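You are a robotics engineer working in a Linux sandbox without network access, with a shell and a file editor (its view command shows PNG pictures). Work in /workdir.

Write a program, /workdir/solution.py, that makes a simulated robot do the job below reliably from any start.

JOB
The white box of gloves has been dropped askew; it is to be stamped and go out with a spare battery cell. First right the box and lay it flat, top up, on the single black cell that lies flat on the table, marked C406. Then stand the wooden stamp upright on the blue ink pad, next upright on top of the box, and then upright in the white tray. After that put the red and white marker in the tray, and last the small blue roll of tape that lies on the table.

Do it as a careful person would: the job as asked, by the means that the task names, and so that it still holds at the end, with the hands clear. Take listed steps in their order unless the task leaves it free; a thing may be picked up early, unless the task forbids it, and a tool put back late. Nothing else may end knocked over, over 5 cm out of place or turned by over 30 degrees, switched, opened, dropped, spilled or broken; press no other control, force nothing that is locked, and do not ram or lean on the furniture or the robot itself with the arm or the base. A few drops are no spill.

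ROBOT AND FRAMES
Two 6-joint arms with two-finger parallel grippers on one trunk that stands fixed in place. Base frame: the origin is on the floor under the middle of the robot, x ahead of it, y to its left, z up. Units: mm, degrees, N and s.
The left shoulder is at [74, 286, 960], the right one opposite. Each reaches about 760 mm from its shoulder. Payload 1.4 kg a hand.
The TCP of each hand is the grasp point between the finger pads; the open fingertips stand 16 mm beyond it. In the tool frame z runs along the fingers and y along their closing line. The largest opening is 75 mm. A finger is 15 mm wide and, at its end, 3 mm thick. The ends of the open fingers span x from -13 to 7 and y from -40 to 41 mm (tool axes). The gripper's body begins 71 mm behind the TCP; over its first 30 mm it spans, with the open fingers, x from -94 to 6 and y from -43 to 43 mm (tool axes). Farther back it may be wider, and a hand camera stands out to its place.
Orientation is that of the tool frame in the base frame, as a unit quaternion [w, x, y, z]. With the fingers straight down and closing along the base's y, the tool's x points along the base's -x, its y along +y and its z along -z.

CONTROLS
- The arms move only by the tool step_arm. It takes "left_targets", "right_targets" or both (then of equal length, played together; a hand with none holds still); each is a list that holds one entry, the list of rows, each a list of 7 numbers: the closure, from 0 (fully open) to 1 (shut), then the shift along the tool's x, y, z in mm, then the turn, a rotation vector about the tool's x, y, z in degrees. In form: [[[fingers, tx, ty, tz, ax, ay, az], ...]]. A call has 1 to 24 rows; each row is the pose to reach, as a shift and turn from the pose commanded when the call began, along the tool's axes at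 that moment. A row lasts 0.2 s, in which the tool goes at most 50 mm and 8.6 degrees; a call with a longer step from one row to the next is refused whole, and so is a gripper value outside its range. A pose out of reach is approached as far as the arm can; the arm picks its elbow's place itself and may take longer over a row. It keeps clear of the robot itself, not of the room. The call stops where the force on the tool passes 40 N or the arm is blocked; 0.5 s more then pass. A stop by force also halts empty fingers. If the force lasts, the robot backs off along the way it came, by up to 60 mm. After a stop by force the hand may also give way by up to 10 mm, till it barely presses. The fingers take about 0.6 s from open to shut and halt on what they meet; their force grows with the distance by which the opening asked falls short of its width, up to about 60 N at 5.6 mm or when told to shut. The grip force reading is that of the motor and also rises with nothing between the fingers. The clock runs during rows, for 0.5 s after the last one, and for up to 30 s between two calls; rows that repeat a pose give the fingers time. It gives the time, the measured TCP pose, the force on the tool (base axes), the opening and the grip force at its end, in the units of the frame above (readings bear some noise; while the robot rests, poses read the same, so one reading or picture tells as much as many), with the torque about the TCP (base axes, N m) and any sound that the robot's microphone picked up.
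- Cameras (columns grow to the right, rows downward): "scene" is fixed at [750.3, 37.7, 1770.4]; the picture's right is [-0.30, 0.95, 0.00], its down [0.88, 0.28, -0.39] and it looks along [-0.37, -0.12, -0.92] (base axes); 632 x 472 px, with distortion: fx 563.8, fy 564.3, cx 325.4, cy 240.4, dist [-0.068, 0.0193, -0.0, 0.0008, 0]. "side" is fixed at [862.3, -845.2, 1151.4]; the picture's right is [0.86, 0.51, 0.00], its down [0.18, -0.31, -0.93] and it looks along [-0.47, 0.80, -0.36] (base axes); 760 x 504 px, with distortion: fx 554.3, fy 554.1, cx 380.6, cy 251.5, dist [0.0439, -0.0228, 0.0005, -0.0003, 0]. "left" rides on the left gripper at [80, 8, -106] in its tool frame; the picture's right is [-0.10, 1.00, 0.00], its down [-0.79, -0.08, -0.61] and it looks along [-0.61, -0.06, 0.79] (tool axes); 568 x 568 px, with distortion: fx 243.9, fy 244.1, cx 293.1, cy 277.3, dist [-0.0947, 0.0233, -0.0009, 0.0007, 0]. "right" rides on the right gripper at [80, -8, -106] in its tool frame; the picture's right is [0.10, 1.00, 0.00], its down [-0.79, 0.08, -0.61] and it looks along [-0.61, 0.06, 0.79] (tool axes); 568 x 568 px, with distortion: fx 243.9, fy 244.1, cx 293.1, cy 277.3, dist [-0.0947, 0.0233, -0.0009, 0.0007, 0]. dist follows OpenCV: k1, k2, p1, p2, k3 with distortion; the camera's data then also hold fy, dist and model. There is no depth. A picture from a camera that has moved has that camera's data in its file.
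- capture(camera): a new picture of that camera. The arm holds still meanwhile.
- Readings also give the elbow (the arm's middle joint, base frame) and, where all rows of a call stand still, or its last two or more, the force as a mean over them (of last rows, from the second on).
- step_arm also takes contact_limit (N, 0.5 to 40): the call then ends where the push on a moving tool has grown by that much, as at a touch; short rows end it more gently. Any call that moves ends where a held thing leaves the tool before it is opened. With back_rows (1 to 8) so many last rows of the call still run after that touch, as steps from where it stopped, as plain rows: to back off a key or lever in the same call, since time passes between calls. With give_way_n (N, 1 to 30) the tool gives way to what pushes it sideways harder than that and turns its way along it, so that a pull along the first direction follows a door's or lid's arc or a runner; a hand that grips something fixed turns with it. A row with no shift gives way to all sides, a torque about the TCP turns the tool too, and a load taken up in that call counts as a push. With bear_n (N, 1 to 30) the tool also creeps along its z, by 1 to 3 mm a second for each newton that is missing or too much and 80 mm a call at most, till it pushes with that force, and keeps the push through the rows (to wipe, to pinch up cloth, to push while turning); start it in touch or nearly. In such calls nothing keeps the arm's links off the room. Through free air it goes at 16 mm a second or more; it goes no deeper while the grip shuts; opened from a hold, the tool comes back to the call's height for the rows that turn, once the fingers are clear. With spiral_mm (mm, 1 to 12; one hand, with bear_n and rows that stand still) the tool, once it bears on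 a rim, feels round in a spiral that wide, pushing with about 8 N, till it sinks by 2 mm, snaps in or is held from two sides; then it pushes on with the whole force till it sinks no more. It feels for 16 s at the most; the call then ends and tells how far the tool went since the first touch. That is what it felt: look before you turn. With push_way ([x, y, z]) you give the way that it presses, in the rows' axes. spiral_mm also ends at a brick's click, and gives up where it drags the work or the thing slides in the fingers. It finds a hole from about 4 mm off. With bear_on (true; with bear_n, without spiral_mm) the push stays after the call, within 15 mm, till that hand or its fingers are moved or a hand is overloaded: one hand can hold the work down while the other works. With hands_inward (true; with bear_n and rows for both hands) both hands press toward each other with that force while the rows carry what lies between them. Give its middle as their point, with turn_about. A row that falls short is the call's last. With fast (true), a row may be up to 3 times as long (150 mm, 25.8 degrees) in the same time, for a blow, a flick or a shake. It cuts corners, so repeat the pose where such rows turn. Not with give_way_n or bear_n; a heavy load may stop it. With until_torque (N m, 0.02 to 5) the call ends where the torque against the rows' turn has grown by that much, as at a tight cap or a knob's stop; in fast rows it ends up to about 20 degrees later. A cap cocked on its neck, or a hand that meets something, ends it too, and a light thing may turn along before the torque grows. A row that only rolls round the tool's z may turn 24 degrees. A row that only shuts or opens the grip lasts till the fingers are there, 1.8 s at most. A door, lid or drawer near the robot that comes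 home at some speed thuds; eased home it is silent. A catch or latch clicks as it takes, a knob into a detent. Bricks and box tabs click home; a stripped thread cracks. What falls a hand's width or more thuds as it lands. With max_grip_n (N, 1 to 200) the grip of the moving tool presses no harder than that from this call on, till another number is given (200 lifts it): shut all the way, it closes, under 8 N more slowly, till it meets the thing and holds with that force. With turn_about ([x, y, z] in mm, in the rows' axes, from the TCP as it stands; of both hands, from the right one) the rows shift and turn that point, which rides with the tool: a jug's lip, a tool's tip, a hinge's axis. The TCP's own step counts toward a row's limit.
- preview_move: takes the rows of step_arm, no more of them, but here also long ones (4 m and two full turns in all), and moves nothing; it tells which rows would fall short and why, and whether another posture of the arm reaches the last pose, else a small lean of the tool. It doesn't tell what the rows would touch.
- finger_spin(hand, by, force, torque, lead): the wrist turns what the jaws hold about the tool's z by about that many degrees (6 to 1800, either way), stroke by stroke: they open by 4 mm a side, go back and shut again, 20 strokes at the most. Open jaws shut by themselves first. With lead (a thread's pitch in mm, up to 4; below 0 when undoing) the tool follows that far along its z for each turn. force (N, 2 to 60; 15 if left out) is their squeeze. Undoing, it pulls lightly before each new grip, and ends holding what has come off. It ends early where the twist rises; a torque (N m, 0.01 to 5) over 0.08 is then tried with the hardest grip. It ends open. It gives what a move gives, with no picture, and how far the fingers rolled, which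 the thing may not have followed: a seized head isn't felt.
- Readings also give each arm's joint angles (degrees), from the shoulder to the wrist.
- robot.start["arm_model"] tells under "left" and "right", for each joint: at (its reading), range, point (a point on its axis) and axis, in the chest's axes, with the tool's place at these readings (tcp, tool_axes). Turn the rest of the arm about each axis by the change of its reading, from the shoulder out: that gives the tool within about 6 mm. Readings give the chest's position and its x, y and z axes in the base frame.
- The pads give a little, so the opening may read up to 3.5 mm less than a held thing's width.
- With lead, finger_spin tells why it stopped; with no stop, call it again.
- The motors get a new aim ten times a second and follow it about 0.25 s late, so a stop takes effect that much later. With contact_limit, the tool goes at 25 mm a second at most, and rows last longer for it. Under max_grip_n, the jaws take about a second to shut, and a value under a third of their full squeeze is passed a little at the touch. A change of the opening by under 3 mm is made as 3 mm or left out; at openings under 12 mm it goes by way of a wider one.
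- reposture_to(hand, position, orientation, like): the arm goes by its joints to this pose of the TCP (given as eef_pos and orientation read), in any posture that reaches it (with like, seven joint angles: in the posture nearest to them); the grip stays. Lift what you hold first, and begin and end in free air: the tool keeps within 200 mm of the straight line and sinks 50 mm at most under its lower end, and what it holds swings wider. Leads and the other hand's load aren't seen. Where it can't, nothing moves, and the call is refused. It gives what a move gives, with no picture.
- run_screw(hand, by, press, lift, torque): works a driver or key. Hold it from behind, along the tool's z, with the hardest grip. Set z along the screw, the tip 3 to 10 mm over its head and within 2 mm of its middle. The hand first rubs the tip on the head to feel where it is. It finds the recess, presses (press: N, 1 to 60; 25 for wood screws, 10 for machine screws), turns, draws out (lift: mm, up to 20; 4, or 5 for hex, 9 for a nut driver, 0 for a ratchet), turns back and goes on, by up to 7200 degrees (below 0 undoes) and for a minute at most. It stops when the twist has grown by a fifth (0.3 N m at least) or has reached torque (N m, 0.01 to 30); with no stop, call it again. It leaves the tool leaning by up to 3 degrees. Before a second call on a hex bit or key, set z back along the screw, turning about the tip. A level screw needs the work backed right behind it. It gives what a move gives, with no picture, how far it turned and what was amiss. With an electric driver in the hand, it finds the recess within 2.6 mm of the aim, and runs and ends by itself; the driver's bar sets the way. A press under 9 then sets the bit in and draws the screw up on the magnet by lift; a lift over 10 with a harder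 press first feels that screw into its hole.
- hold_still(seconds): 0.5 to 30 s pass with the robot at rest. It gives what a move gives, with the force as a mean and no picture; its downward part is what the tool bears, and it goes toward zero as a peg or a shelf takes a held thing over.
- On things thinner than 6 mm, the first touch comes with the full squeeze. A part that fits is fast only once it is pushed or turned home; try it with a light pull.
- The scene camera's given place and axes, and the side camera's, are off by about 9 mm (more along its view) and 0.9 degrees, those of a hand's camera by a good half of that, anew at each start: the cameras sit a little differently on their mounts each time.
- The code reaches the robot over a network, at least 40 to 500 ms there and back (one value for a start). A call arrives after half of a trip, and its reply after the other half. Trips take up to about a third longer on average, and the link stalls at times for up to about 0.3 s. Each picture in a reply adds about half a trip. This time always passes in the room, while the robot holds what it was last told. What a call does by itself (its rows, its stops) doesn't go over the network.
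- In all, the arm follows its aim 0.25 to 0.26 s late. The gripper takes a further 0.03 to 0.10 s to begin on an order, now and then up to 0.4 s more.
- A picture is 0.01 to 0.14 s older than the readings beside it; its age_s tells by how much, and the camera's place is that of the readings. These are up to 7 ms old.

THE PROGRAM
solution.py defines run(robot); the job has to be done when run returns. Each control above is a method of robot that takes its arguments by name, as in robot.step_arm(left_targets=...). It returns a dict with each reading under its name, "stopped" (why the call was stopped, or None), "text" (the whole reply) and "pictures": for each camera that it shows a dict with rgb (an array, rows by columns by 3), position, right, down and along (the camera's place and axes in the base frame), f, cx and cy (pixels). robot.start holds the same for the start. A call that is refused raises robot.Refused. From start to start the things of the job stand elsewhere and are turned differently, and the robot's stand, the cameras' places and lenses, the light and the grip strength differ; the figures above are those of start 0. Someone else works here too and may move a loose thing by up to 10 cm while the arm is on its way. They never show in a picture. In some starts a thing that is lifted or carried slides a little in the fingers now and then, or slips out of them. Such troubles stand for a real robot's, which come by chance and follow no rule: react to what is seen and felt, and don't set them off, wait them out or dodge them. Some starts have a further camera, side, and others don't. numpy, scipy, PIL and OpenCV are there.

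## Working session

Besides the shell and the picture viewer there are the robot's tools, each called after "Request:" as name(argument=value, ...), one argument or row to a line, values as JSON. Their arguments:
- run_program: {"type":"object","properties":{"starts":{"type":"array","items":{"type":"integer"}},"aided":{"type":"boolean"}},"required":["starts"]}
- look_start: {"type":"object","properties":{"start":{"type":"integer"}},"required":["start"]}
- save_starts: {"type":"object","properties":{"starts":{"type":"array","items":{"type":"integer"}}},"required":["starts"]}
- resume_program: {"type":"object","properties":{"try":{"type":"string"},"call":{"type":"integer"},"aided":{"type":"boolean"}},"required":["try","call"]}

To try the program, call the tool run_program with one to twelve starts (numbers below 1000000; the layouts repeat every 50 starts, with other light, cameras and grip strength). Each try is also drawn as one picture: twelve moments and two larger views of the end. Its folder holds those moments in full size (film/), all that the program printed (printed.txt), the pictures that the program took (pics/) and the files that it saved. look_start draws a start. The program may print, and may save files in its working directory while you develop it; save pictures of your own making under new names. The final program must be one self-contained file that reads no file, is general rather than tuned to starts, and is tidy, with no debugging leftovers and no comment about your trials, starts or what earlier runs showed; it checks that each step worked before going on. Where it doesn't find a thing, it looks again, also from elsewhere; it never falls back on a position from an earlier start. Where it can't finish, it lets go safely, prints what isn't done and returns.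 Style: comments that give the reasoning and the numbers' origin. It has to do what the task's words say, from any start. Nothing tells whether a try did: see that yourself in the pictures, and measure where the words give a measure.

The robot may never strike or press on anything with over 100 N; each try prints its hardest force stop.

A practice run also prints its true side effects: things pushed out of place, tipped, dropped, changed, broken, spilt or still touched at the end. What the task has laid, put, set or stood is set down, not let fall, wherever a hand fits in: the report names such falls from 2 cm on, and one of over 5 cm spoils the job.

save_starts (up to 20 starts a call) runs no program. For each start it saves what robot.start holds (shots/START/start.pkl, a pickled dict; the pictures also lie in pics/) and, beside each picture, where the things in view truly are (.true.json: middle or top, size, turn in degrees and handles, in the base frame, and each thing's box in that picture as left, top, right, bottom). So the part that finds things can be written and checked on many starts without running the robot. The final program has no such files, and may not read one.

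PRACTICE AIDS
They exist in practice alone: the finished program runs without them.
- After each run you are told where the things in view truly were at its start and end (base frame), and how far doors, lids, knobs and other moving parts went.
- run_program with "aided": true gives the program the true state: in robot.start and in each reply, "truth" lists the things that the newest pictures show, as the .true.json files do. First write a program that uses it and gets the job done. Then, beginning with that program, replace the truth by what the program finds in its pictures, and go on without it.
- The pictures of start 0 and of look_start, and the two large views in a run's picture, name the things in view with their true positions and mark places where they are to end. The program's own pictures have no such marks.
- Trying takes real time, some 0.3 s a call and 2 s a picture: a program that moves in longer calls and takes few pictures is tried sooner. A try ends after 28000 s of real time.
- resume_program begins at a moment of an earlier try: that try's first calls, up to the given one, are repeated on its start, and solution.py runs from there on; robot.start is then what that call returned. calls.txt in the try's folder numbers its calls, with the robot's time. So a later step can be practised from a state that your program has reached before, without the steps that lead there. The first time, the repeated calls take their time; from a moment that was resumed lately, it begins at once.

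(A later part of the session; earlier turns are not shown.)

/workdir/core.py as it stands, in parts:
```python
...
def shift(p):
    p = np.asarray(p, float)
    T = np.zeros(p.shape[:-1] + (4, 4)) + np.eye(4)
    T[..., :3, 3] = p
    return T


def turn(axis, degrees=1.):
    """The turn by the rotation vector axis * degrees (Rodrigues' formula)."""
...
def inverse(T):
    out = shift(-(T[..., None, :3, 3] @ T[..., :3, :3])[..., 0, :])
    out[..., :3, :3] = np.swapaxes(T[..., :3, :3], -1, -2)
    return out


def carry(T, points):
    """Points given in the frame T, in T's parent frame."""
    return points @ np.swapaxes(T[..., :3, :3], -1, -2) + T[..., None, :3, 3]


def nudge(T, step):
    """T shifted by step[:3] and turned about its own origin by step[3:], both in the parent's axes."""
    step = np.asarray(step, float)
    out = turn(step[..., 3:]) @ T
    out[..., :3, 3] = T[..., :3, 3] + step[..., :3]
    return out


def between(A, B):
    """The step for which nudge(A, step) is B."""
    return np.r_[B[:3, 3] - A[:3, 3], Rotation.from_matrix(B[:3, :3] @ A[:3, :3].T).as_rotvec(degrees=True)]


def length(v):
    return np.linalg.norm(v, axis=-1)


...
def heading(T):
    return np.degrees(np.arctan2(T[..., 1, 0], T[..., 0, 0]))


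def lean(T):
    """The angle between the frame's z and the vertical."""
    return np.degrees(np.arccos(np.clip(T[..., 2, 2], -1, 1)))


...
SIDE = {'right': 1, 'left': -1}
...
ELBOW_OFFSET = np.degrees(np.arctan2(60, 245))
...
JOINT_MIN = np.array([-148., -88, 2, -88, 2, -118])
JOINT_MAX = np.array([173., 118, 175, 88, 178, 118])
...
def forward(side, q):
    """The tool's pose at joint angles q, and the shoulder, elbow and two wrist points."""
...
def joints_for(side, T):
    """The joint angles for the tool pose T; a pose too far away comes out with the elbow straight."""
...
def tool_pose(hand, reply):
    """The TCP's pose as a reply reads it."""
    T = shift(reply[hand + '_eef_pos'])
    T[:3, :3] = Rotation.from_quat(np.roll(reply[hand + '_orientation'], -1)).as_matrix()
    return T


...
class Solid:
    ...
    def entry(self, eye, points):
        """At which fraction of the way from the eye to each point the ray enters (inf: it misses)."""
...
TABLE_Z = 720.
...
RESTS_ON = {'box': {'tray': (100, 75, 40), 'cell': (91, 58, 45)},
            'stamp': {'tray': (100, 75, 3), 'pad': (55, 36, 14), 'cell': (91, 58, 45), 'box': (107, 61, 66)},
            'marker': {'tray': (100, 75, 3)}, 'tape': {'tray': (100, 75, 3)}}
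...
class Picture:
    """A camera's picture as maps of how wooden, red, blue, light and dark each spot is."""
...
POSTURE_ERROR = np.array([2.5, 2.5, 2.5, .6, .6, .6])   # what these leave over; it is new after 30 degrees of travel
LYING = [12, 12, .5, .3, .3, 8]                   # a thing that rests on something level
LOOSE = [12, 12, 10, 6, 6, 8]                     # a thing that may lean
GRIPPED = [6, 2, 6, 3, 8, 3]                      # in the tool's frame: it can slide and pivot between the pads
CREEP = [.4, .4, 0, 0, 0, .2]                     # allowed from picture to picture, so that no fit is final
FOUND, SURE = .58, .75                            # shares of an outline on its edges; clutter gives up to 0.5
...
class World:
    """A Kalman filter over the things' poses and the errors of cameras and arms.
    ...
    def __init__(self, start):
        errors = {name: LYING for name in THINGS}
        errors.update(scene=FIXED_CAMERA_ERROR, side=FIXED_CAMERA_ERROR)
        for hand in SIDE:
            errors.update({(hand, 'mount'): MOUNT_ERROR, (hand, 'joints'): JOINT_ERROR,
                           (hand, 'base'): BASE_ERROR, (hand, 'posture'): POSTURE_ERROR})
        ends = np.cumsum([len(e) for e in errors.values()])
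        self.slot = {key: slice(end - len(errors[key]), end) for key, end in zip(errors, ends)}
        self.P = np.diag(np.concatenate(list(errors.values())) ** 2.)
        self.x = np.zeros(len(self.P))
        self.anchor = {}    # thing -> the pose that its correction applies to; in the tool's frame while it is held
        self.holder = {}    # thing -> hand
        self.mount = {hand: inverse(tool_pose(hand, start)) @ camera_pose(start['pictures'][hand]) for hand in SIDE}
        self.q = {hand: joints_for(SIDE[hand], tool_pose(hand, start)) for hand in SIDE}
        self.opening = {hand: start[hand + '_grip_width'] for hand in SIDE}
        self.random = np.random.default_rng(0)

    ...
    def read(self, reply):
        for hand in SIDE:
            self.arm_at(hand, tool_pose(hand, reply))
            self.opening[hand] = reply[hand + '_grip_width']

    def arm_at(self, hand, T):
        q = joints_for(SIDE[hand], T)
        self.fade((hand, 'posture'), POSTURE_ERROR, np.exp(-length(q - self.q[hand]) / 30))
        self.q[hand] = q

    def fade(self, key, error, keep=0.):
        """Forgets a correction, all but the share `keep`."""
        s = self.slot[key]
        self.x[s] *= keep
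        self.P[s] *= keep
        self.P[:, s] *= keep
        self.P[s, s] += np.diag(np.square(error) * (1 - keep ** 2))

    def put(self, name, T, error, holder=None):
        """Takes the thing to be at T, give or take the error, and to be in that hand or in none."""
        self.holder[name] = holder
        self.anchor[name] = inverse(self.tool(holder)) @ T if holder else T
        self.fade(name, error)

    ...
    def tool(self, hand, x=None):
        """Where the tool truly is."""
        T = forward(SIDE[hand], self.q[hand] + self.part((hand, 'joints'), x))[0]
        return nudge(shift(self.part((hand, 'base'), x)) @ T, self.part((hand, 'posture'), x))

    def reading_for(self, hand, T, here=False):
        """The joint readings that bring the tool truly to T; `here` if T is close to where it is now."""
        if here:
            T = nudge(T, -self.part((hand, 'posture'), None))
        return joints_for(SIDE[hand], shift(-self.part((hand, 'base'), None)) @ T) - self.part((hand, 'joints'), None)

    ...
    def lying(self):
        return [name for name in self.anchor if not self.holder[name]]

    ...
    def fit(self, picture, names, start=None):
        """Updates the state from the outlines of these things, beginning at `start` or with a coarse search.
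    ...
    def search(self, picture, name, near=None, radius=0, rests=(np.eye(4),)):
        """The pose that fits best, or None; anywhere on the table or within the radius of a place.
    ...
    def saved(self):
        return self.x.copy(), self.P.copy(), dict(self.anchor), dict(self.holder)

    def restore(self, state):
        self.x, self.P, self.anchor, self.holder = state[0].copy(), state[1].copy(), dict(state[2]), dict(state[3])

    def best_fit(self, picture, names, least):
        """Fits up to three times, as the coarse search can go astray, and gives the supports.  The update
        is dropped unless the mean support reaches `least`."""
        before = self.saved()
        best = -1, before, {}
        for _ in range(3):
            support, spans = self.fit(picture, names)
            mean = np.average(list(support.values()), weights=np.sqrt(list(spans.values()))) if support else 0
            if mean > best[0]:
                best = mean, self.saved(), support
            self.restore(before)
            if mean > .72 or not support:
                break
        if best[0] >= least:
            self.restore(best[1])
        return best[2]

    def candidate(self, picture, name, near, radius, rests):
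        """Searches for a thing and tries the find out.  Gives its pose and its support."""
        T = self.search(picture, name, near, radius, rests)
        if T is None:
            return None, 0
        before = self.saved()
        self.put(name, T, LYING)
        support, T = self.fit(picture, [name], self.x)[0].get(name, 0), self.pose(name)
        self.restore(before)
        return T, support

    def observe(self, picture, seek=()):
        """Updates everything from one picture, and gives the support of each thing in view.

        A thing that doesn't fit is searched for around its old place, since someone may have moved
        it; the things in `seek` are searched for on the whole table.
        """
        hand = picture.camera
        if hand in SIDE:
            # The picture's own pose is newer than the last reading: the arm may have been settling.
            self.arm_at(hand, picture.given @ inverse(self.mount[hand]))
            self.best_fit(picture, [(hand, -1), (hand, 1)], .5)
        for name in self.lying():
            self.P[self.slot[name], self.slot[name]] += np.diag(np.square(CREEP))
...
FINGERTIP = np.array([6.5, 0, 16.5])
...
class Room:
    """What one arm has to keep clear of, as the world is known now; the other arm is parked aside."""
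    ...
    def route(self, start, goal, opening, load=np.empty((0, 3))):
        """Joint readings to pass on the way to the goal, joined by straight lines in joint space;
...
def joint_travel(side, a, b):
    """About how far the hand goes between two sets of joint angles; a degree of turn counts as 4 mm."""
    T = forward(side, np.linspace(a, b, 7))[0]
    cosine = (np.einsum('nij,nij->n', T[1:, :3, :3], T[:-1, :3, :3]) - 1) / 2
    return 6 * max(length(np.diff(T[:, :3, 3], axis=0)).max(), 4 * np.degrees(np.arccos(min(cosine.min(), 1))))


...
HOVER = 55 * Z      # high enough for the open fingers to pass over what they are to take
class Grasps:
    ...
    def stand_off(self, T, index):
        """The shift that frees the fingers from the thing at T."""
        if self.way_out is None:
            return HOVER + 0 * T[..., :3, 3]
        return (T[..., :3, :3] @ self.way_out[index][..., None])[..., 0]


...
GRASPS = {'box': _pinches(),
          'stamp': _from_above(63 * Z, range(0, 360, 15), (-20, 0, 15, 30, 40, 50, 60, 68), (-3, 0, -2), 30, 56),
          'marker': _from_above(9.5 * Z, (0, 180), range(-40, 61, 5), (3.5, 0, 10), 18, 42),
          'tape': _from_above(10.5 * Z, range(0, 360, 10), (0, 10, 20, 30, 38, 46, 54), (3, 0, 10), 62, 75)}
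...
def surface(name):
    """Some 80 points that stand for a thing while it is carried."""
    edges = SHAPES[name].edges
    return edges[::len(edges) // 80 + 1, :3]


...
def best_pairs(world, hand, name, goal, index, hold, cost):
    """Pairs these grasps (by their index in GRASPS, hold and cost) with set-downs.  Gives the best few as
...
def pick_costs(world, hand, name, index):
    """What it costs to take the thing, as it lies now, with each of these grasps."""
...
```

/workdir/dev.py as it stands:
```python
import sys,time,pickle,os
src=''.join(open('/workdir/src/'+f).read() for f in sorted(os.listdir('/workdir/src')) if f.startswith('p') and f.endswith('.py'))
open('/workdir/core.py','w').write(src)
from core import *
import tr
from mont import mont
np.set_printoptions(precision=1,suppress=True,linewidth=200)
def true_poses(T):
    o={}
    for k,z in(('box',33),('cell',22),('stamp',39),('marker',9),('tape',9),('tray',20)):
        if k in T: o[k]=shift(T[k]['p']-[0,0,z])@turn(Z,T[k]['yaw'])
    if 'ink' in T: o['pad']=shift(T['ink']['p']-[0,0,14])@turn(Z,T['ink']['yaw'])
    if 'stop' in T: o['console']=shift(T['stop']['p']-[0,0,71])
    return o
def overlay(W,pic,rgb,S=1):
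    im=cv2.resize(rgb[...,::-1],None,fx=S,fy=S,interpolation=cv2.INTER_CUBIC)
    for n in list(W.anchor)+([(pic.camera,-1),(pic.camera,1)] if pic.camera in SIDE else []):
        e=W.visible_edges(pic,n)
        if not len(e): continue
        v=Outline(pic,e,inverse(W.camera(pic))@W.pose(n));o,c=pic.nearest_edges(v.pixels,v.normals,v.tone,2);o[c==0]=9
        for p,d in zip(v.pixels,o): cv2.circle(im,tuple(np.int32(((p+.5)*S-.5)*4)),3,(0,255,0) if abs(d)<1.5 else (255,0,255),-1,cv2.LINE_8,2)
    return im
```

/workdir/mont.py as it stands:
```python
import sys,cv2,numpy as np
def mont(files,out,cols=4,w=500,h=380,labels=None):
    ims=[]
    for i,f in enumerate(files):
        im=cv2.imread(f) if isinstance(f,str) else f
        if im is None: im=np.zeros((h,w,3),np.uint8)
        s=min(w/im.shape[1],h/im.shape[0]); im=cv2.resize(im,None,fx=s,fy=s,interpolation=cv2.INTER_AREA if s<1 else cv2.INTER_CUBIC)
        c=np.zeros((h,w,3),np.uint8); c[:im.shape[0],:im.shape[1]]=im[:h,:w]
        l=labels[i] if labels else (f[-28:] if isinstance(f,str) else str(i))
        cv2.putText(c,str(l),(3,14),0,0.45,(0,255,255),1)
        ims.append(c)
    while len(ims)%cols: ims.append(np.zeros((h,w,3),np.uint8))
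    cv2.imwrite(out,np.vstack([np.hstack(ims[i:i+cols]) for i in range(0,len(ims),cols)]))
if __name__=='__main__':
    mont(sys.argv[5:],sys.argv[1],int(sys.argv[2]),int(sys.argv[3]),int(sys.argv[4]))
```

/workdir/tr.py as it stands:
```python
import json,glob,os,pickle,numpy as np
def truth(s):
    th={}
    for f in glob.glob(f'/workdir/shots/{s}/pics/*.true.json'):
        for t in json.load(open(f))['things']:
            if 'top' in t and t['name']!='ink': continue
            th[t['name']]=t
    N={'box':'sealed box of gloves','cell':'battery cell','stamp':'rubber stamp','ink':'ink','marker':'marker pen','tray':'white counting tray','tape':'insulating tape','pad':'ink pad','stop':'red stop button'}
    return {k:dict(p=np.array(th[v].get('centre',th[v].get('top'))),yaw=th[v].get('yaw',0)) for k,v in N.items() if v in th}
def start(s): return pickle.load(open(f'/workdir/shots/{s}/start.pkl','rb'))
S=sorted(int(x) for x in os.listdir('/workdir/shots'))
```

```bash
cd /workdir && python - <<'EOF'
p='src/p2_see.py';s=open(p).read()
a=s.index('    def best_fit(')
s=s[:a]+'''    def best_fit(self, picture, names, least):
        """Fits several times if need be, as the coarse search can go astray, and gives supports and spans.
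        The update is dropped unless the best support reaches `least`."""
        before = self.saved()
        best = -1, before, {}, {}
        for attempt in range(6):
            support, spans = self.fit(picture, names)
            mean = np.average(list(support.values()), weights=np.sqrt(list(spans.values()))) if support else 0
            if mean > best[0]:
                best = mean, self.saved(), support, spans
            self.restore(before)
            if best[0] > .75 - .04 * attempt or not support:
                break
        if max(best[2].values(), default=0) < least:
            return {}, {}
        self.restore(best[1])
        return best[2:]

    def candidate(self, picture, name, near, radius, rests):
        """Searches for a thing and tries the find out.  Gives its pose and its support."""
        T = self.search(picture, name, near, radius, rests)
        if T is None:
            return None, 0
        before = self.saved()
        self.put(name, T, LYING)
        support, T = self.fit(picture, [name], self.x)[0].get(name, 0), self.pose(name)
        self.restore(before)
        return T, support

    def find(self, picture, name, old, everywhere):
        """A pose for the thing that fits clearly better than its old support, or None."""
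        near, radius = (None, 0) if everywhere else (self.pose(name)[:3, 3], 40 if old > FOUND else 130)
        rests = [np.eye(4)]
        if name == 'box' and 'tray' not in self.anchor:
            rests = [shift(40 * Z)]       # it was dropped onto the tray, which it mostly hides
        if name == 'tray' and name not in self.anchor:
            if 'box' not in self.anchor:
                return None
            near, radius = self.pose('box')[:3, 3], 70
        T, new = self.candidate(picture, name, near, radius, rests)
        return T if new > max(FOUND, old + .2) else None

    def observe(self, picture, seek=()):
        """Updates everything from one picture, and gives the support of each thing in view.

        A thing that doesn't fit is searched for around its old place, since someone may have moved
        it; the things in `seek` are searched for on the whole table.
        """
        hand = picture.camera
        if hand in SIDE:
            # The picture's own pose is newer than the last reading: the arm may have been settling.
            self.arm_at(hand, picture.given @ inverse(self.mount[hand]))
            self.best_fit(picture, [(hand, -1), (hand, 1)], .5)
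        for name in self.lying():
            self.loosen(name, CREEP)
        before = self.saved()
        support, spans = self.best_fit(picture, self.lying(), .65)
        # Where nothing fits a hand's picture, it is not known where its camera is.
        moved = {}
        for name in THINGS if support or hand not in SIDE else ():
            old = support.get(name, self.trust.get(name, 0))
            if not self.holder.get(name) and old < SURE and (name in seek or name in support and name != 'console'):
                T = self.find(picture, name, old, name in seek)
                if T is not None:
                    moved[name] = T
                    self.put(name, T, LYING)
        misfits = [name for name, share in support.items() if share < .4 and name not in moved]
        if moved or misfits:
            # The wrong outlines may have pulled at the rest, so the picture is taken in anew without them.
            fitted = self.x
            self.restore(before)
            for name, T in moved.items():
                self.put(name, T, LYING)
            for old, new in zip((support, spans), self.fit(picture, set(self.lying()) - set(misfits), fitted)):
                old.update(new)
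        for name, share in support.items():
            # A glimpse of an outline changes the trust in its place less than a full view.
            weight = 1 if name in moved else min(spans[name] / 200, .8)
            self.trust[name] = weight * share + (1 - weight) * self.trust.get(name, 0)
        for name in self.anchor:
            if self.holder[name]:
                support.update(self.best_fit(picture, [name], .45)[0])
        self.moved = moved
        return support
'''
s=s.replace("self.fit(picture, set(self.lying()) - set(misfits), fitted)):","self.fit(picture, fitting, fitted)):").replace('''            for old, new in zip((support, spans)''','''            fitting = [name for name in self.lying() if name not in misfits]
            for old, new in zip((support, spans)''')
s=s.replace('''        self.holder = {}    # thing -> hand
''','''        self.holder = {}    # thing -> hand
        self.trust = {}     # thing -> how well the last pictures bore its pose out, as a support
''')
s=s.replace('''    def put(self, name, T, error, holder=None):''','''    def loosen(self, key, error):
        self.P[self.slot[key], self.slot[key]] += np.diag(np.square(error))

    def put(self, name, T, error, holder=None):''')
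s=s.replace('''        self.fade((hand, 'posture'), POSTURE_ERROR, np.exp(-length(q - self.q[hand]) / 30))
''','''        error = LOADED_ERROR if self.holder.get('box') == hand else POSTURE_ERROR
        self.fade((hand, 'posture'), error, np.exp(-length(q - self.q[hand]) / 30))
''')
s=s.replace('''LYING = [''','''LOADED_ERROR = np.array([4, 4, 6, 2, 2, 1])        # the same with the box's weight bending the arm
LYING = [''')
open(p,'w').write(s)
EOF
cat > src/p4_act.py <<'EOF'


# ---------------------------------------------------------------- moving

class Hitch(Exception):
    """A step can't go on as planned; the text tells why."""


class Arm:
    """Drives one arm.  step_arm's rows start from the pose last commanded, which is kept as `aim`."""

    def __init__(self, robot, world, hand):
        self.robot, self.world, self.hand, self.side = robot, world, hand, SIDE[hand]
        self.aim = tool_pose(hand, robot.start)
        self.closure = 0.
        self.lead = np.zeros(6)     # by how much the soft joints have to be aimed beyond where they are to rest

    def send(self, poses):
        for first in range(0, len(poses), 24):
            steps = inverse(self.aim) @ poses[first:first + 24]
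            turns = Rotation.from_matrix(steps[:, :3, :3]).as_rotvec(degrees=True)
            rows = np.c_[np.full(len(steps), self.closure), steps[:, :3, 3], turns]
            reply = self.robot.step_arm(**{self.hand + '_targets': [rows.tolist()]})
            self.world.read(reply)
            self.aim = poses[first + len(steps) - 1]
            if reply['stopped'] or 'out of reach' in reply['text']:
                self.aim, self.lead = tool_pose(self.hand, reply), np.zeros(6)
                raise Hitch(f'the {self.hand} arm fell short: {reply["stopped"] or "out of reach"}')

    def glide(self, q, pace=25):
        """Goes straight through joint space to the readings q, at `pace` mm a row."""
        start = joints_for(self.side, self.aim)
        end = np.clip(q + self.lead, JOINT_MIN + [1, 1, ELBOW_OFFSET + 4, 1, 1, 1], JOINT_MAX - 1)
        rows = int(joint_travel(self.side, start, end) / pace) + 1
        # The last pose is repeated, so that the arm has settled when a picture follows.
        self.send(forward(self.side, np.vstack([np.linspace(start, end, rows + 1)[1:], end]))[0])

    def learn_lead(self):
        self.lead = joints_for(self.side, self.aim) - self.world.q[self.hand]

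    def bring(self, T, within=2., pace=12):
        """Brings the tool truly to the nearby pose T, through free air, correcting by the readings."""
        for _ in range(4):
            q = self.world.reading_for(self.hand, T, here=True)
            self.glide(q, pace)
            self.learn_lead()
            miss = between(*forward(self.side, np.array([q, self.world.q[self.hand]]))[0])
            if length(miss[:3]) < within and length(miss[3:]) < within:
                break

    def set_fingers(self, opening):
        self.closure = 1 - opening / 75
        self.send(np.array([self.aim] * 2))


# ---------------------------------------------------------------- the job

STEPS = [('box', 'cell'), ('stamp', 'pad'), ('stamp', 'box'), ('stamp', 'tray'), ('marker', 'tray'), ('tape', 'tray')]
PARKED = np.array([-60., 20, 80, 80, 90, 0])      # high and out to the arm's own side, fingers down
# Joint readings from which a hand's camera overlooks the table.  They differ in every wrist joint,
# which tells these joints' errors apart.
LOOKOUTS = np.array([[0., 20, 85, 72, 90, 0], [35, 32, 75, 63, 75, -15], [-10, 35, 75, 62, 115, 25]])


class Job:
    def __init__(self, robot):
        self.robot, self.world = robot, World(robot.start)
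        self.arms = {hand: Arm(robot, self.world, hand) for hand in SIDE}

    def look(self, camera, seek=()):
        picture = Picture(camera, self.robot.capture(camera=camera)['pictures'][camera])
        return self.world.observe(picture, seek)

    def load(self, hand):
        """The thing in the hand, or None."""
        return next((name for name, holder in self.world.holder.items() if holder == hand), None)

    def travel(self, hand, q, name=None):
        """Takes the hand, with what it holds, to the joint readings q by a free way."""
        world, arm, load = self.world, self.arms[hand], self.load(hand)
        points = carry(inverse(world.tool(hand)) @ world.pose(load), surface(load)) if load else np.empty((0, 3))
        stops = Room(world, hand, name).route(world.q[hand], q, world.opening[hand], points)
        if stops is None:
            raise Hitch(f'there is no free way for the {hand} arm')
        for stop in stops:
            arm.glide(stop, 15 if load == 'box' else 28)
        arm.learn_lead()

    def park(self, hands=SIDE):
        for hand in hands:
            if abs(self.world.q[hand] - PARKED).max() > 8:
                self.travel(hand, PARKED)

    def doubted(self):
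        return [name for name in THINGS if self.world.trust.get(name, 0) < .65]

    def survey(self):
        """Finds the things with the arms out of the scene camera's way."""
        self.park()
        self.look('scene', self.doubted())

    def look_around(self):
        """Looks over the table with each hand's camera, which also shows the errors of the arms' readings."""
        for hand in SIDE:
            for q in LOOKOUTS:
                self.travel(hand, q)
                self.look(hand, self.doubted())
            self.park()

    def confirm(self, hand, name):
        if self.look(hand).get(name, 0) < .5:
            raise Hitch(f'the {name} is not where it was')

    def take(self, hand, name, index):
        world, arm, grasps = self.world, self.arms[hand], GRASPS[name]

        def pose(share):
            """The tool's pose at this share of the way out from the grasp."""
            T = world.pose(name)
            return shift(share * grasps.stand_off(T, index)) @ T @ grasps.entry[index]

        def check():
            self.confirm(hand, name)
            if pick_costs(world, hand, name, np.array([index]))[0] > cost + 3 or length((pose(0) - planned)[:3, 3]) > 25:
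                raise Hitch(f'things have shifted around the {name}')

        cost, planned = pick_costs(world, hand, name, np.array([index]))[0], pose(0)
        arm.set_fingers(grasps.opening)
        self.travel(hand, world.reading_for(hand, shift(45 * Z) @ pose(1.15)), name)
        check()
        for share in (1.15, .85, .4) if name == 'box' else (.8, .35):
            arm.bring(pose(share), 2)
            check()
        arm.bring(pose(0), 1.5, pace=6)
        self.look(hand)
        arm.set_fingers(0)
        if not -4.5 < world.opening[hand] - grasps.width < 3:
            raise Hitch(f'the fingers closed to {world.opening[hand]} mm on the {name}')
        T = world.pose(name)
        world.put(name, T, GRIPPED, hand)
        if name == 'box':
            self.unloaded = arm.lead
            world.loosen((hand, 'posture'), LOADED_ERROR)
            world.loosen('tray', [3, 3, 0, 0, 0, 2])
        arm.bring(shift(HOVER) @ T @ grasps.hold[index], 6, pace=8)

    def in_hand(self, hand, name):
        """Looks at the thing in the hand, where it may have slid, and gives the tool's pose in its frame."""
        world = self.world
        world.loosen(name, np.array(GRIPPED) / 2)
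        if self.look(hand).get(name, 0) < .45:
            print('not seen in hand', name)
        if world.opening[hand] < GRASPS[name].width - 6:
            raise Hitch(f'the {name} has slipped out')
        return inverse(world.pose(name)) @ world.tool(hand)

    def put(self, hand, name, index, goal):
        world, arm, grasps = self.world, self.arms[hand], GRASPS[name]

        def choose():
            hold = self.in_hand(hand, name)
            if name == 'box':
                hold = levelled(hold)
            pairs = best_pairs(world, hand, name, goal, np.array([index]), hold[None], np.zeros(1))
            if not pairs:
                raise Hitch(f'there is no place for the {name} on the {goal}')
            return pairs[0][2]

        def pose(height):
            return shift(height * Z) @ world.pose(goal) @ end @ inverse(world.pose(name)) @ world.tool(hand)

        end = choose()
        self.travel(hand, world.reading_for(hand, pose(55), here=name == 'box'), name)
        if name == 'box':
            self.look('scene')
        end = choose()
        arm.bring(pose(45), 5)
        self.in_hand(hand, name)
        arm.bring(pose(18), 3, pace=8)
        self.in_hand(hand, name)
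        arm.bring(pose(10), 2, pace=8)
        if name == 'box':
            arm.lead = self.unloaded
            world.fade((hand, 'posture'), POSTURE_ERROR)
            hold = levelled(inverse(world.pose(name)) @ world.tool(hand))
            arm.glide(world.reading_for(hand, world.pose(goal) @ end @ hold), 4)
        else:
            arm.glide(world.reading_for(hand, pose(-4), here=True), 4)
        self.look(hand)
        T = world.pose(name)
        arm.set_fingers(grasps.opening)
        world.put(name, settled(T, world.pose(goal)[2, 3] + RESTS_ON[name][goal][2]), [4, 4, 1, .5, .5, 3])
        start = world.tool(hand)
        arm.bring(shift(1.15 * grasps.stand_off(world.pose(name), index)) @ start, 8, pace=8)
        self.confirm(hand, name)

    def is_on(self, name, goal):
        local = inverse(self.world.pose(goal)) @ self.world.pose(name)
        half_x, half_y = {'cell': (35, 30), 'pad': (25, 16), 'box': (75, 40), 'tray': (88, 63)}[goal]
        return (abs(local[:3, 3] - [0, 0, RESTS_ON[name][goal][2]]) < (half_x, half_y, 7)).all() and lean(local) < 8

    def carry_out(self, name, goal):
        """Brings the thing to its goal; True once it is seen there."""
        for _ in range(4):
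            try:
                option = plan(self.world, name, goal)
                if option is None:
                    raise Hitch(f'no grasp of the {name} leads to the {goal}')
                _, hand, index, _ = option
                self.park([other for other in SIDE if other != hand])
                self.take(hand, name, index)
                self.put(hand, name, index, goal)
                if self.is_on(name, goal):
                    return True
                raise Hitch(f'the {name} is not properly on the {goal}')
            except Hitch as hitch:
                print(f'Trying again: {hitch}.')
                for hand, arm in self.arms.items():
                    if self.load(hand):
                        self.world.put(name, settled(self.world.pose(name), TABLE_Z), LYING)
                        self.world.trust[name] = 0
                    arm.set_fingers(75)
                self.survey()
        return False


def levelled(hold):
    """The hold that a flat thing comes to once it no longer hangs in the fingers: closing line upright."""
    up = hold[:3, 1] * np.sign(hold[2, 1])
    T = nudge(hold, np.r_[0, 0, 0, np.degrees(np.cross(up, Z))])
    T[2, 3] = 33
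    return T


def settled(T, height):
    """The pose in which a thing comes to stand if it is let go at T, nearly upright, on a level surface."""
    return shift(np.r_[T[:2, 3], height]) @ turn(Z, heading(T))


def run(robot):
    job = Job(robot)
    job.survey()
    job.look_around()
    for name, goal in STEPS:
        if not job.carry_out(name, goal):
            print(f'Not done: the {name} on the {goal}, and the steps after it.')
            break
    job.park()
EOF
cat > harness.py <<'EOF'


# ================= development harness (not part of the final program)
import pickle, time, traceback
np.set_printoptions(precision=1, suppress=True, linewidth=200)
_NAMES={'box':('sealed box of gloves',33),'cell':('battery cell',22),'stamp':('rubber stamp',39),'pad':('ink',14),'marker':('marker pen',9),'tray':('white counting tray',20),'tape':('insulating tape',9),'console':('red stop button',71)}
class _D: n=0;log=None;truth={};states=[];moves=[];job=None;t=0
def _log(*a): print(f'[{_D.n}]',*a,file=_D.log,flush=True)
def _truth(r):
    th={t['name']:t for t in r.get('truth') or [] if 'top' not in t or t['name']=='ink'}
    return {k:(np.array(th[v].get('centre',th[v].get('top')),float),th[v].get('yaw',0),th[v].get('tilt',0),z) for k,(v,z) in _NAMES.items() if v in th}
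class _Robot:
    def __init__(s,r): s.r=r;s.start=r.start;s.Refused=r.Refused
    def __getattr__(s,k):
        def f(**kw):
            r=getattr(s.r,k)(**kw);_D.n+=1;_D.t=r.get('t',_D.t)
            if k=='capture': _D.pic=r['pictures'][kw['camera']];_D.truth=_truth(r)
            if k=='step_arm':
                _D.reply=r
                if r['stopped'] or 'reach' in r['text'] or 'sound' in r['text'].lower(): _log('TEXT',r['stopped'],[l for l in r['text'].split('\n') if ':' not in l or len(l)>70 or 'sound' in l.lower()])
            return r
        return f
_print=print
def _errs(W,names):
    o=[]
    for n in names:
        if n in _D.truth and n in W.anchor:
            p,yaw,tilt,z=_D.truth[n];o.append((n,carry(W.pose(n),np.array([[0,0,z]]))[0]-p))
    return o
_observe=World.observe
def _obs(W,pic,seek=()):
    t=time.process_time();st=pickle.dumps(W.__dict__)
    T0=W.tool(pic.camera) if pic.camera in SIDE else None
    sup=_observe(W,pic,seek)
    _D.states.append(dict(n=_D.n,cam=pic.camera,state=st,seek=list(seek),meta={k:v for k,v in _D.pic.items() if k!='rgb'},truth=_D.truth,sup=sup))
    e=_errs(W,list(W.anchor));m=np.median([v for _,v in e],0) if e else 0
    d=between(T0,W.tool(pic.camera)) if T0 is not None else np.zeros(6)
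    _log('look',pic.camera,'%.1fs'%(time.process_time()-t),' '.join(f'{k[:3]}{v*100:.0f}' for k,v in sup.items()),'MOVED %s'%list(W.moved) if W.moved else '','d %.1f %.1f'%(length(d[:3]),length(d[3:])),'err',' '.join(f'{n[:3]}{length(v-m):.0f}' for n,v in e if length(v-m)>3.5),
         *[f'held {n} {_D.truth[n][:3]} est tilt {lean(W.pose(n)):.0f} w {W.opening[W.holder[n]]}' for n in W.anchor if W.holder[n] and n in _D.truth])
    return sup
World.observe=_obs
_send=Arm.send
def _snd(A,poses):
    q0=A.world.q[A.hand].copy();a0=joints_for(A.side,A.aim)
    try: _send(A,poses)
    finally: _D.moves.append((_D.n,A.hand,a0,q0,joints_for(A.side,A.aim),A.world.q[A.hand].copy(),dict(A.world.holder),_D.reply[A.hand+'_ft_force'],_D.reply[A.hand+'_grip_width']))
Arm.send=_snd
_bring=Arm.bring
def _brg(A,T,*a,**k):
    n=_D.n;_bring(A,T,*a,**k);d=between(T,A.world.tool(A.hand));_log(' bring',_D.n-n,'miss',d[:3],'%.1f'%length(d[3:]),'z %.0f'%T[2,3])
Arm.bring=_brg
_plan=plan
def plan(W,name,goal,*a,**k):
    t=time.process_time();st=pickle.dumps(W.__dict__);o=_plan(W,name,goal,*a,**k);_D.states.append(dict(n=_D.n,cam='plan',state=st,name=name,goal=goal))
    _log('PLAN',name,goal,'%.1fs'%(time.process_time()-t),o and (round(float(o[0]),1),o[1],int(o[2]),carry(GRASPS[name].hold[o[2]],FINGERTIP[None])[0],o[3][:2,3],round(float(heading(o[3])))));return o
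def print(*a,**k):
    if 'file' not in k: _log('PRINT',*a);a=(f'[{_D.n}]',)+a
    _print(*a,**k)
_run=run
def run(robot):
    _D.n=0;_D.log=open('log.txt','w');_D.states=[];_D.moves=[];t=time.process_time()
    try: _run(_Robot(robot))
    except Exception: traceback.print_exc();traceback.print_exc(file=_D.log)
    finally:
        pickle.dump((_D.states,_D.moves),open('states.pkl','wb'));print('end t %.0f cpu %.0f'%(_D.t,time.process_time()-t));_D.log.close()
EOF
cat > mk.sh <<'EOF'
#!/bin/bash
cd /workdir; cat src/p*.py > core.py
if [ "$1" = final ]; then cp core.py solution.py; else cat core.py harness.py > solution.py; fi
python -c "import ast;ast.parse(open('solution.py').read())"; awk 'length>120{print FILENAME": "FNR" too long"}' src/p*.py
EOF
chmod +x mk.sh; ./mk.sh; python - <<'EOF'
from dev import *
for q in [PARKED,*LOOKOUTS]:
    T=forward(1,q)[0];C=T@shift([80,-8,-106]);print(q,T[:3,3],T[:3,2].round(2),C[:3,3],(T[:3,:3]@[-.61,.06,.79]*100))
EOF
```

```text
src/p4_act.py: 124 too long
[-60.  20.  80.  80.  90.   0.] [ 219.  -575.4  984.3] [ 0. -0. -1.] [ 172.1 -510.1 1090.3] [ 35.7 -49.8 -79. ]
[ 0. 20. 85. 72. 90.  0.] [ 391.1 -300.   960.4] [ 0.1  0.  -1. ] [ 305.7 -308.  1062. ] [ 65.1   6.  -75.7]
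[ 35.  32.  75.  63.  75. -15.] [378.4 -37.9 928.3] [-0.   0.3 -0.9] [ 335.7 -134.9 1008.8] [ 32.7  73.3 -59.7]
[-10.  35.  75.  62. 115.  25.] [ 459.5 -424.7  913. ] [ 0.1 -0.4 -0.9] [ 385.8 -341.8  986.4] [ 56.  -62.5 -54.3]
```

```bash
cd /workdir && sed -i 's/^LOOKOUTS = .*/LOOKOUTS = np.array([[10., 15, 85, 77, 90, 0], [30, 32, 75, 63, 75, -15], [30, 30, 78, 62, 110, 25]])/' src/p4_act.py && ./mk.sh
```

```text
src/p4_act.py: 124 too long
```

Request:
run_program(
  starts=[1],
  aided=true,
)

```text
start 1: the program ran to its end; ended at 212 s after 82 calls; force stops 0; side effects: none; picture: runs/008_start1/film.png
truly, at the start (base frame, mm): sealed box of gloves middle [507.0, 81.0, 793.0], turned -83.0 degrees; battery cell middle [633.0, -285.0, 742.0], turned -159.0 degrees; rubber stamp middle [324.0, -53.0, 759.0], turned 45.0 degrees; ink top [410.0, -225.0, 734.0], turned 96.0 degrees; white counting tray top [528.0, 101.0, 723.0], turned -90.0 degrees; marker pen middle [376.0, 112.0, 729.0], turned 112.0 degrees; white counting tray middle [528.0, 101.0, 740.0], turned -90.0 degrees; insulating tape middle [443.0, 251.0, 729.0], turned 12.0 degrees; ink pad middle [374.0, -229.0, 728.0], turned 96.0 degrees; red stop button middle [601.0, 368.0, 791.0], slid to 0.0 (shut 0.0, open 8.0)
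truly, at the end (base frame, mm): sealed box of gloves middle [507.0, 81.0, 793.0], turned -83.0 degrees; battery cell middle [633.0, -285.0, 742.0], turned -159.0 degrees; rubber stamp middle [324.0, -53.0, 759.0], turned 45.0 degrees; ink top [410.0, -225.0, 734.0], turned 96.0 degrees; white counting tray top [528.0, 101.0, 723.0], turned -90.0 degrees; marker pen middle [376.0, 112.0, 729.0], turned 112.0 degrees; white counting tray middle [528.0, 101.0, 740.0], turned -90.0 degrees; insulating tape middle [443.0, 251.0, 729.0], turned 12.0 degrees; side clamp switch middle [601.0, 532.0, 777.0], turned to 0.0 degrees (shut 0.0, open 90.0); blue reset button middle [601.0, 586.0, 771.0], slid to -0.0 (shut 0.0, open 4.0); console power switch middle [601.0, 641.0, 777.0], turned to 90.0 degrees (shut 0.0, open 90.0); front clamp switch middle [601.0, 477.0, 777.0], turned to 0.0 degrees (shut 0.0, open 90.0)
truly, parts that move: red stop button slides from 0 (shut) to 8 (open) mm: 0 at the start, 0 to 0 on the way, 0 at the end; side clamp switch turns from 0 (shut) to 90 (open) degrees: 0 at the start, 0 to 0 on the way, 0 at the end; blue reset button slides from 0 (shut) to 4 (open) mm: -0 at the start, -0 to -0 on the way, -0 at the end; console power switch turns from 0 (shut) to 90 (open) degrees: 90 at the start, 90 to 90 on the way, 90 at the end; front clamp switch turns from 0 (shut) to 90 (open) degrees: 0 at the start, 0 to 0 on the way, 0 at the end; rear clamp switch turns from 0 (shut) to 90 (open) degrees: 0 at the start, 0 to 0 on the way, 0 at the end; tall yellow clamp slides from 0 (shut) to 20 (open) mm: 0 at the start, 0 to 0 on the way, 0 at the end; short yellow clamp slides from 0 (shut) to 20 (open) mm: 0 at the start, 0 to 0 on the way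, 0 at the end
[25] Trying again: the box is not where it was.
[40] Trying again: the box is not where it was.
[59] Trying again: the box is not where it was.
[76] Trying again: the box is not where it was.
[82] Not done: the box on the cell, and the steps after it.
[82] end t 212 cpu 40
```

```bash
cd /workdir && head -30 runs/008_start1/log.txt | cut -c1-220; cat > show.py <<'EOF'
from dev import *
import glob
def load(run):
    d=glob.glob(f'/workdir/runs/{run}*')[0];return d,pickle.load(open(d+'/states.pkl','rb'))
def world(st):
    W=World.__new__(World);W.__dict__.update(pickle.loads(st['state']));return W
def picture(d,st):
    rgb=cv2.imread(f"{d}/pics/{st['n']:03d}_{st['cam']}.png")[...,::-1].copy();return Picture(st['cam'],dict(st['meta'],rgb=rgb)),rgb
if __name__=='__main__':
    d,(S,M)=load(sys.argv[1]);ims=[];lab=[]
    for n in map(int,sys.argv[2:]):
        st=[s for s in S if s['n']==n and s['cam']!='plan'][0];W=world(st);pic,rgb=picture(d,st)
        sup=W.observe(pic,st['seek']);print(n,{k:round(float(v),2) for k,v in sup.items()},list(W.moved))
        ims.append(overlay(W,pic,rgb));lab.append(n)
    mont(ims,'v/a.png',min(len(ims),3) if len(ims)!=4 else 2,568,568,lab)
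EOF
```

```text
[3] look scene 4.9s box94 pad100 sta100 mar95 tap100 cel74 tra95 MOVED ['box', 'pad', 'stamp', 'marker', 'tape', 'cell', 'tray'] d 0.0 0.0 err 
[5] look right 1.7s box89 pad99 sta96 mar89 tap82 cel59 con66 MOVED ['console'] d 13.8 0.8 err 
[7] look right 0.6s box88 pad76 sta95 mar89 cel79 con68  d 4.9 0.4 err 
[9] look right 0.8s box90 pad91 sta100 mar86 cel88 con87  d 1.9 0.8 err 
[12] look left 0.8s box83 pad93 sta100 mar81 tap100 cel84 tra79 con65  d 11.0 2.0 err con14
[14] look left 0.6s box89 pad94 sta99 mar85 tap100 cel94 tra89  d 5.6 0.5 err con14
[16] look left 0.9s box93 sta96 mar87 tap100 cel87 tra59 con57  d 0.8 0.5 err con14
[17] PLAN box cell 2.2s (3.9, 'right', 2524, array([-86., -17.,  33.]), array([0., 0.]), 50)
[21] look right 0.7s box82 cel71  d 4.2 1.4 err con14
[24]  bring 3 miss [0.9 0.2 0.5] 0.2 z 793
[25] look right 1.9s   d 0.4 0.1 err con14
[25] PRINT Trying again: the box is not where it was.
[31] look scene 0.9s box94 pad100 sta100 mar95 tap100 cel74 tra95  d 0.0 0.0 err 
[31] PLAN box cell 2.7s (3.9, 'right', 2524, array([-86., -17.,  33.]), array([0., 0.]), 50)
[36] look right 0.4s box82 cel70  d 3.0 0.6 err con14
[39]  bring 3 miss [0.3 0.2 1.3] 0.4 z 793
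[40] look right 1.9s   d 0.5 0.1 err con14
[40] PRINT Trying again: the box is not where it was.
[46] look scene 0.8s box94 pad100 sta100 mar95 tap100 cel74 tra95  d 0.0 0.0 err 
[46] PLAN box cell 2.0s (4.0, 'right', 2524, array([-86., -17.,  33.]), array([0., 0.]), 50)
[51] look right 0.5s box81 cel87  d 2.2 0.4 err con14
[53]  bring 2 miss [0.6 1.  0.5] 0.6 z 793
[54] look right 1.7s box66  d 1.2 0.8 err con14
[58]  bring 4 miss [1.6 0.2 1.3] 0.2 z 793
[59] look right 1.9s   d 0.3 0.1 err con14
[59] PRINT Trying again: the box is not where it was.
[65] look scene 0.7s box94 pad100 sta100 mar95 tap100 cel74 tra95  d 0.0 0.0 err 
[65] PLAN box cell 1.8s (4.0, 'right', 2524, array([-86., -17.,  33.]), array([0., 0.]), 50)
[70] look right 0.6s box82 cel83  d 1.9 0.1 err con14
[72]  bring 2 miss [ 0.6 -0.1  1.1] 0.5 z 793
```

```bash
cd /workdir && export OMP_NUM_THREADS=1 && python - <<'EOF'
from show import *
d,(S,M)=load('008');ims=[]
for n in (5,12,16,21,25,59):
    st=[s for s in S if s['n']==n and s['cam']!='plan'][0];W=world(st);pic,rgb=picture(d,st)
    sup=W.observe(pic,st['seek'])
    if not sup:
        print(W.fit(pic,W.lying(),W.x))
    ims.append(overlay(W,pic,rgb))
mont(ims,'v/a.png',3,568,568,[5,12,16,21,25,59])
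EOF
```

```text
[ WARN:0@1.209] global loadsave.cpp:275 findDecoder imread_('/workdir/runs/008_start1/pics/005_right.png'): can't open/read file: check file path/integrity
Traceback (most recent call last):
  File "<stdin>", line 4, in <module>
  File "/workdir/show.py", line 8, in picture
    rgb=cv2.imread(f"{d}/pics/{st['n']:03d}_{st['cam']}.png")[...,::-1].copy();return Picture(st['cam'],dict(st['meta'],rgb=rgb)),rgb
        ~~~~~~~~~~~~~~~~~~~~~~~~~~~~~~~~~~~~~~~~~~~~~~~~~~~~~^^^^^^^^^^
TypeError: 'NoneType' object is not subscriptable
```

View /workdir/v/a.png

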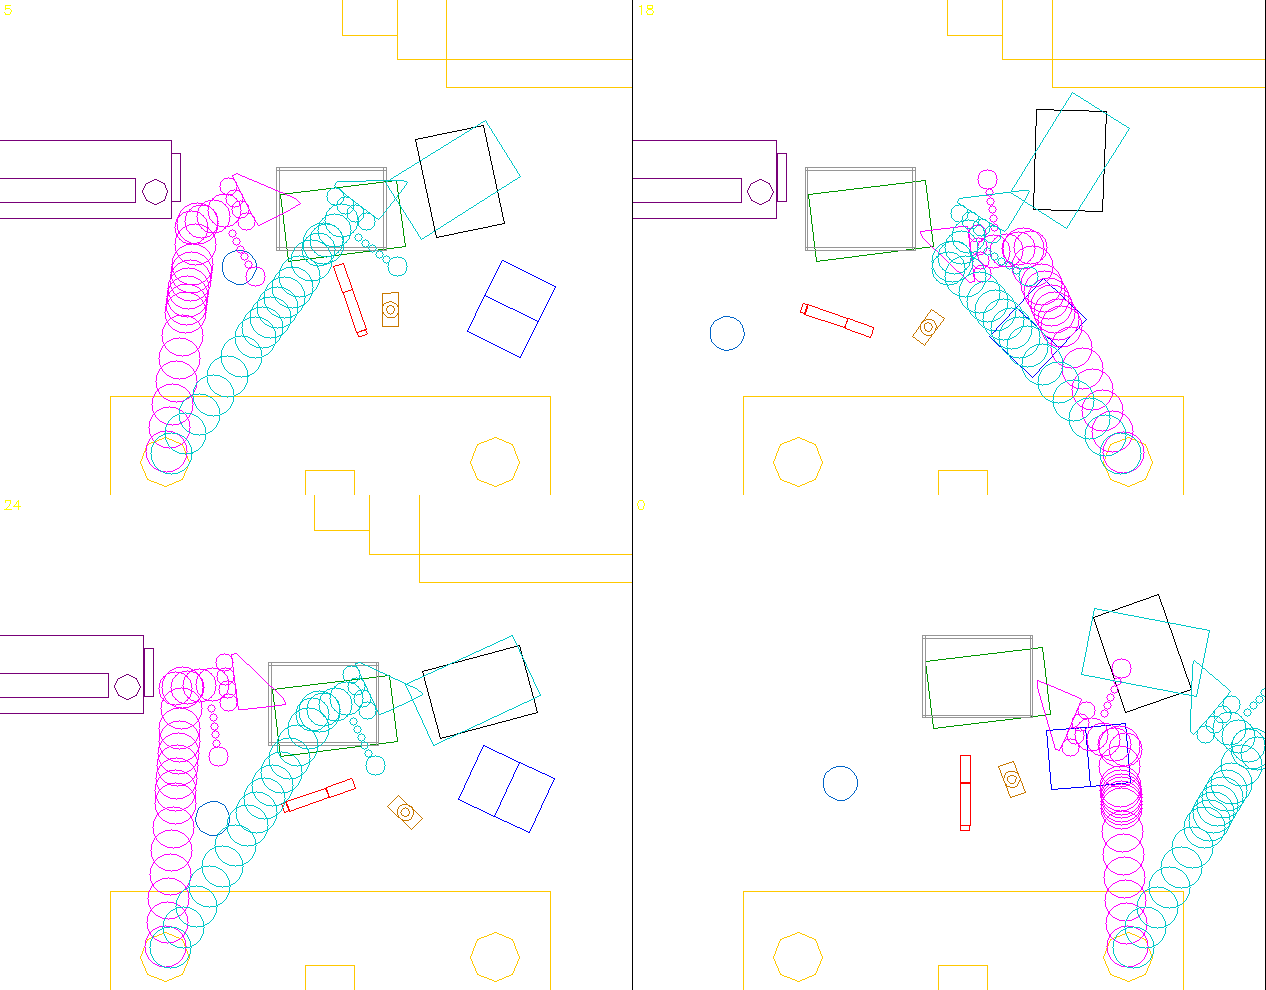

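```bash
cd /workdir && ls runs/008_start1/pics | grep png | tr '\n' ' '; grep capture runs/008_start1/calls.txt | head -12 | tr '\n' ';'
```

```text
000_left.png 000_right.png 000_scene.png 000_side.png 004_scene.png 007_right.png 009_right.png 012_right.png 016_left.png 019_left.png 021_left.png 028_right.png 033_right.png 041_scene.png 048_right.png 053_right.png 061_scene.png 068_right.png 071_right.png 077_right.png 085_scene.png 091_right.png 094_right.png 098_right.png 105_scene.png 3 10.3 s capture;5 19.8 s capture;7 24.7 s capture;9 28.6 s capture;12 39.6 s capture;14 43.8 s capture;16 47.6 s capture;21 66.8 s capture;25 72.6 s capture;31 87.8 s capture;36 105.3 s capture;40 110.8 s capture;
```

```bash
cd /workdir && export OMP_NUM_THREADS=1 && python - <<'EOF'
s=open('show.py').read()
s=s.replace("d=glob.glob(f'/workdir/runs/{run}*')[0];return d,pickle.load(open(d+'/states.pkl','rb'))","""d=sorted(glob.glob(f'/workdir/runs/{run}*'))[0];S,M=pickle.load(open(d+'/states.pkl','rb'))
    F=sorted((f for f in glob.glob(d+'/pics/*.png') if '/000_' not in f),key=lambda f:int(f.split('/')[-1].split('_')[0]))
    for s,f in zip([s for s in S if s['cam']!='plan'],F): s['file']=f
    return d,(S,M)""").replace('''f"{d}/pics/{st['n']:03d}_{st['cam']}.png"''',"st['file']")
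s=s.replace("        ims.append(overlay(W,pic,rgb))","        if not sup: print(W.fit(pic,W.lying(),W.x))\n        ims.append(overlay(W,pic,rgb))")
open('show.py','w').write(s)
EOF
python show.py 008 5 12 16 21 25 59
```

```text
5 {'box': 0.89, 'pad': 0.99, 'stamp': 0.96, 'marker': 0.89, 'tape': 0.82, 'cell': 0.59, 'console': 0.66} ['console']
12 {'box': 0.83, 'pad': 0.93, 'stamp': 1.0, 'marker': 0.81, 'tape': 1.0, 'cell': 0.84, 'tray': 0.79, 'console': 0.65} []
16 {'box': 0.93, 'stamp': 0.96, 'marker': 0.87, 'tape': 1.0, 'cell': 0.87, 'tray': 0.59, 'console': 0.57} []
21 {'box': 0.82, 'cell': 0.71} []
25 {} []
({'box': np.float64(0.584539639539338)}, {'box': np.float64(1026.2785965094083)})
59 {} []
({'box': np.float64(0.4733160572499816)}, {'box': np.float64(1082.0831720207345)})
```

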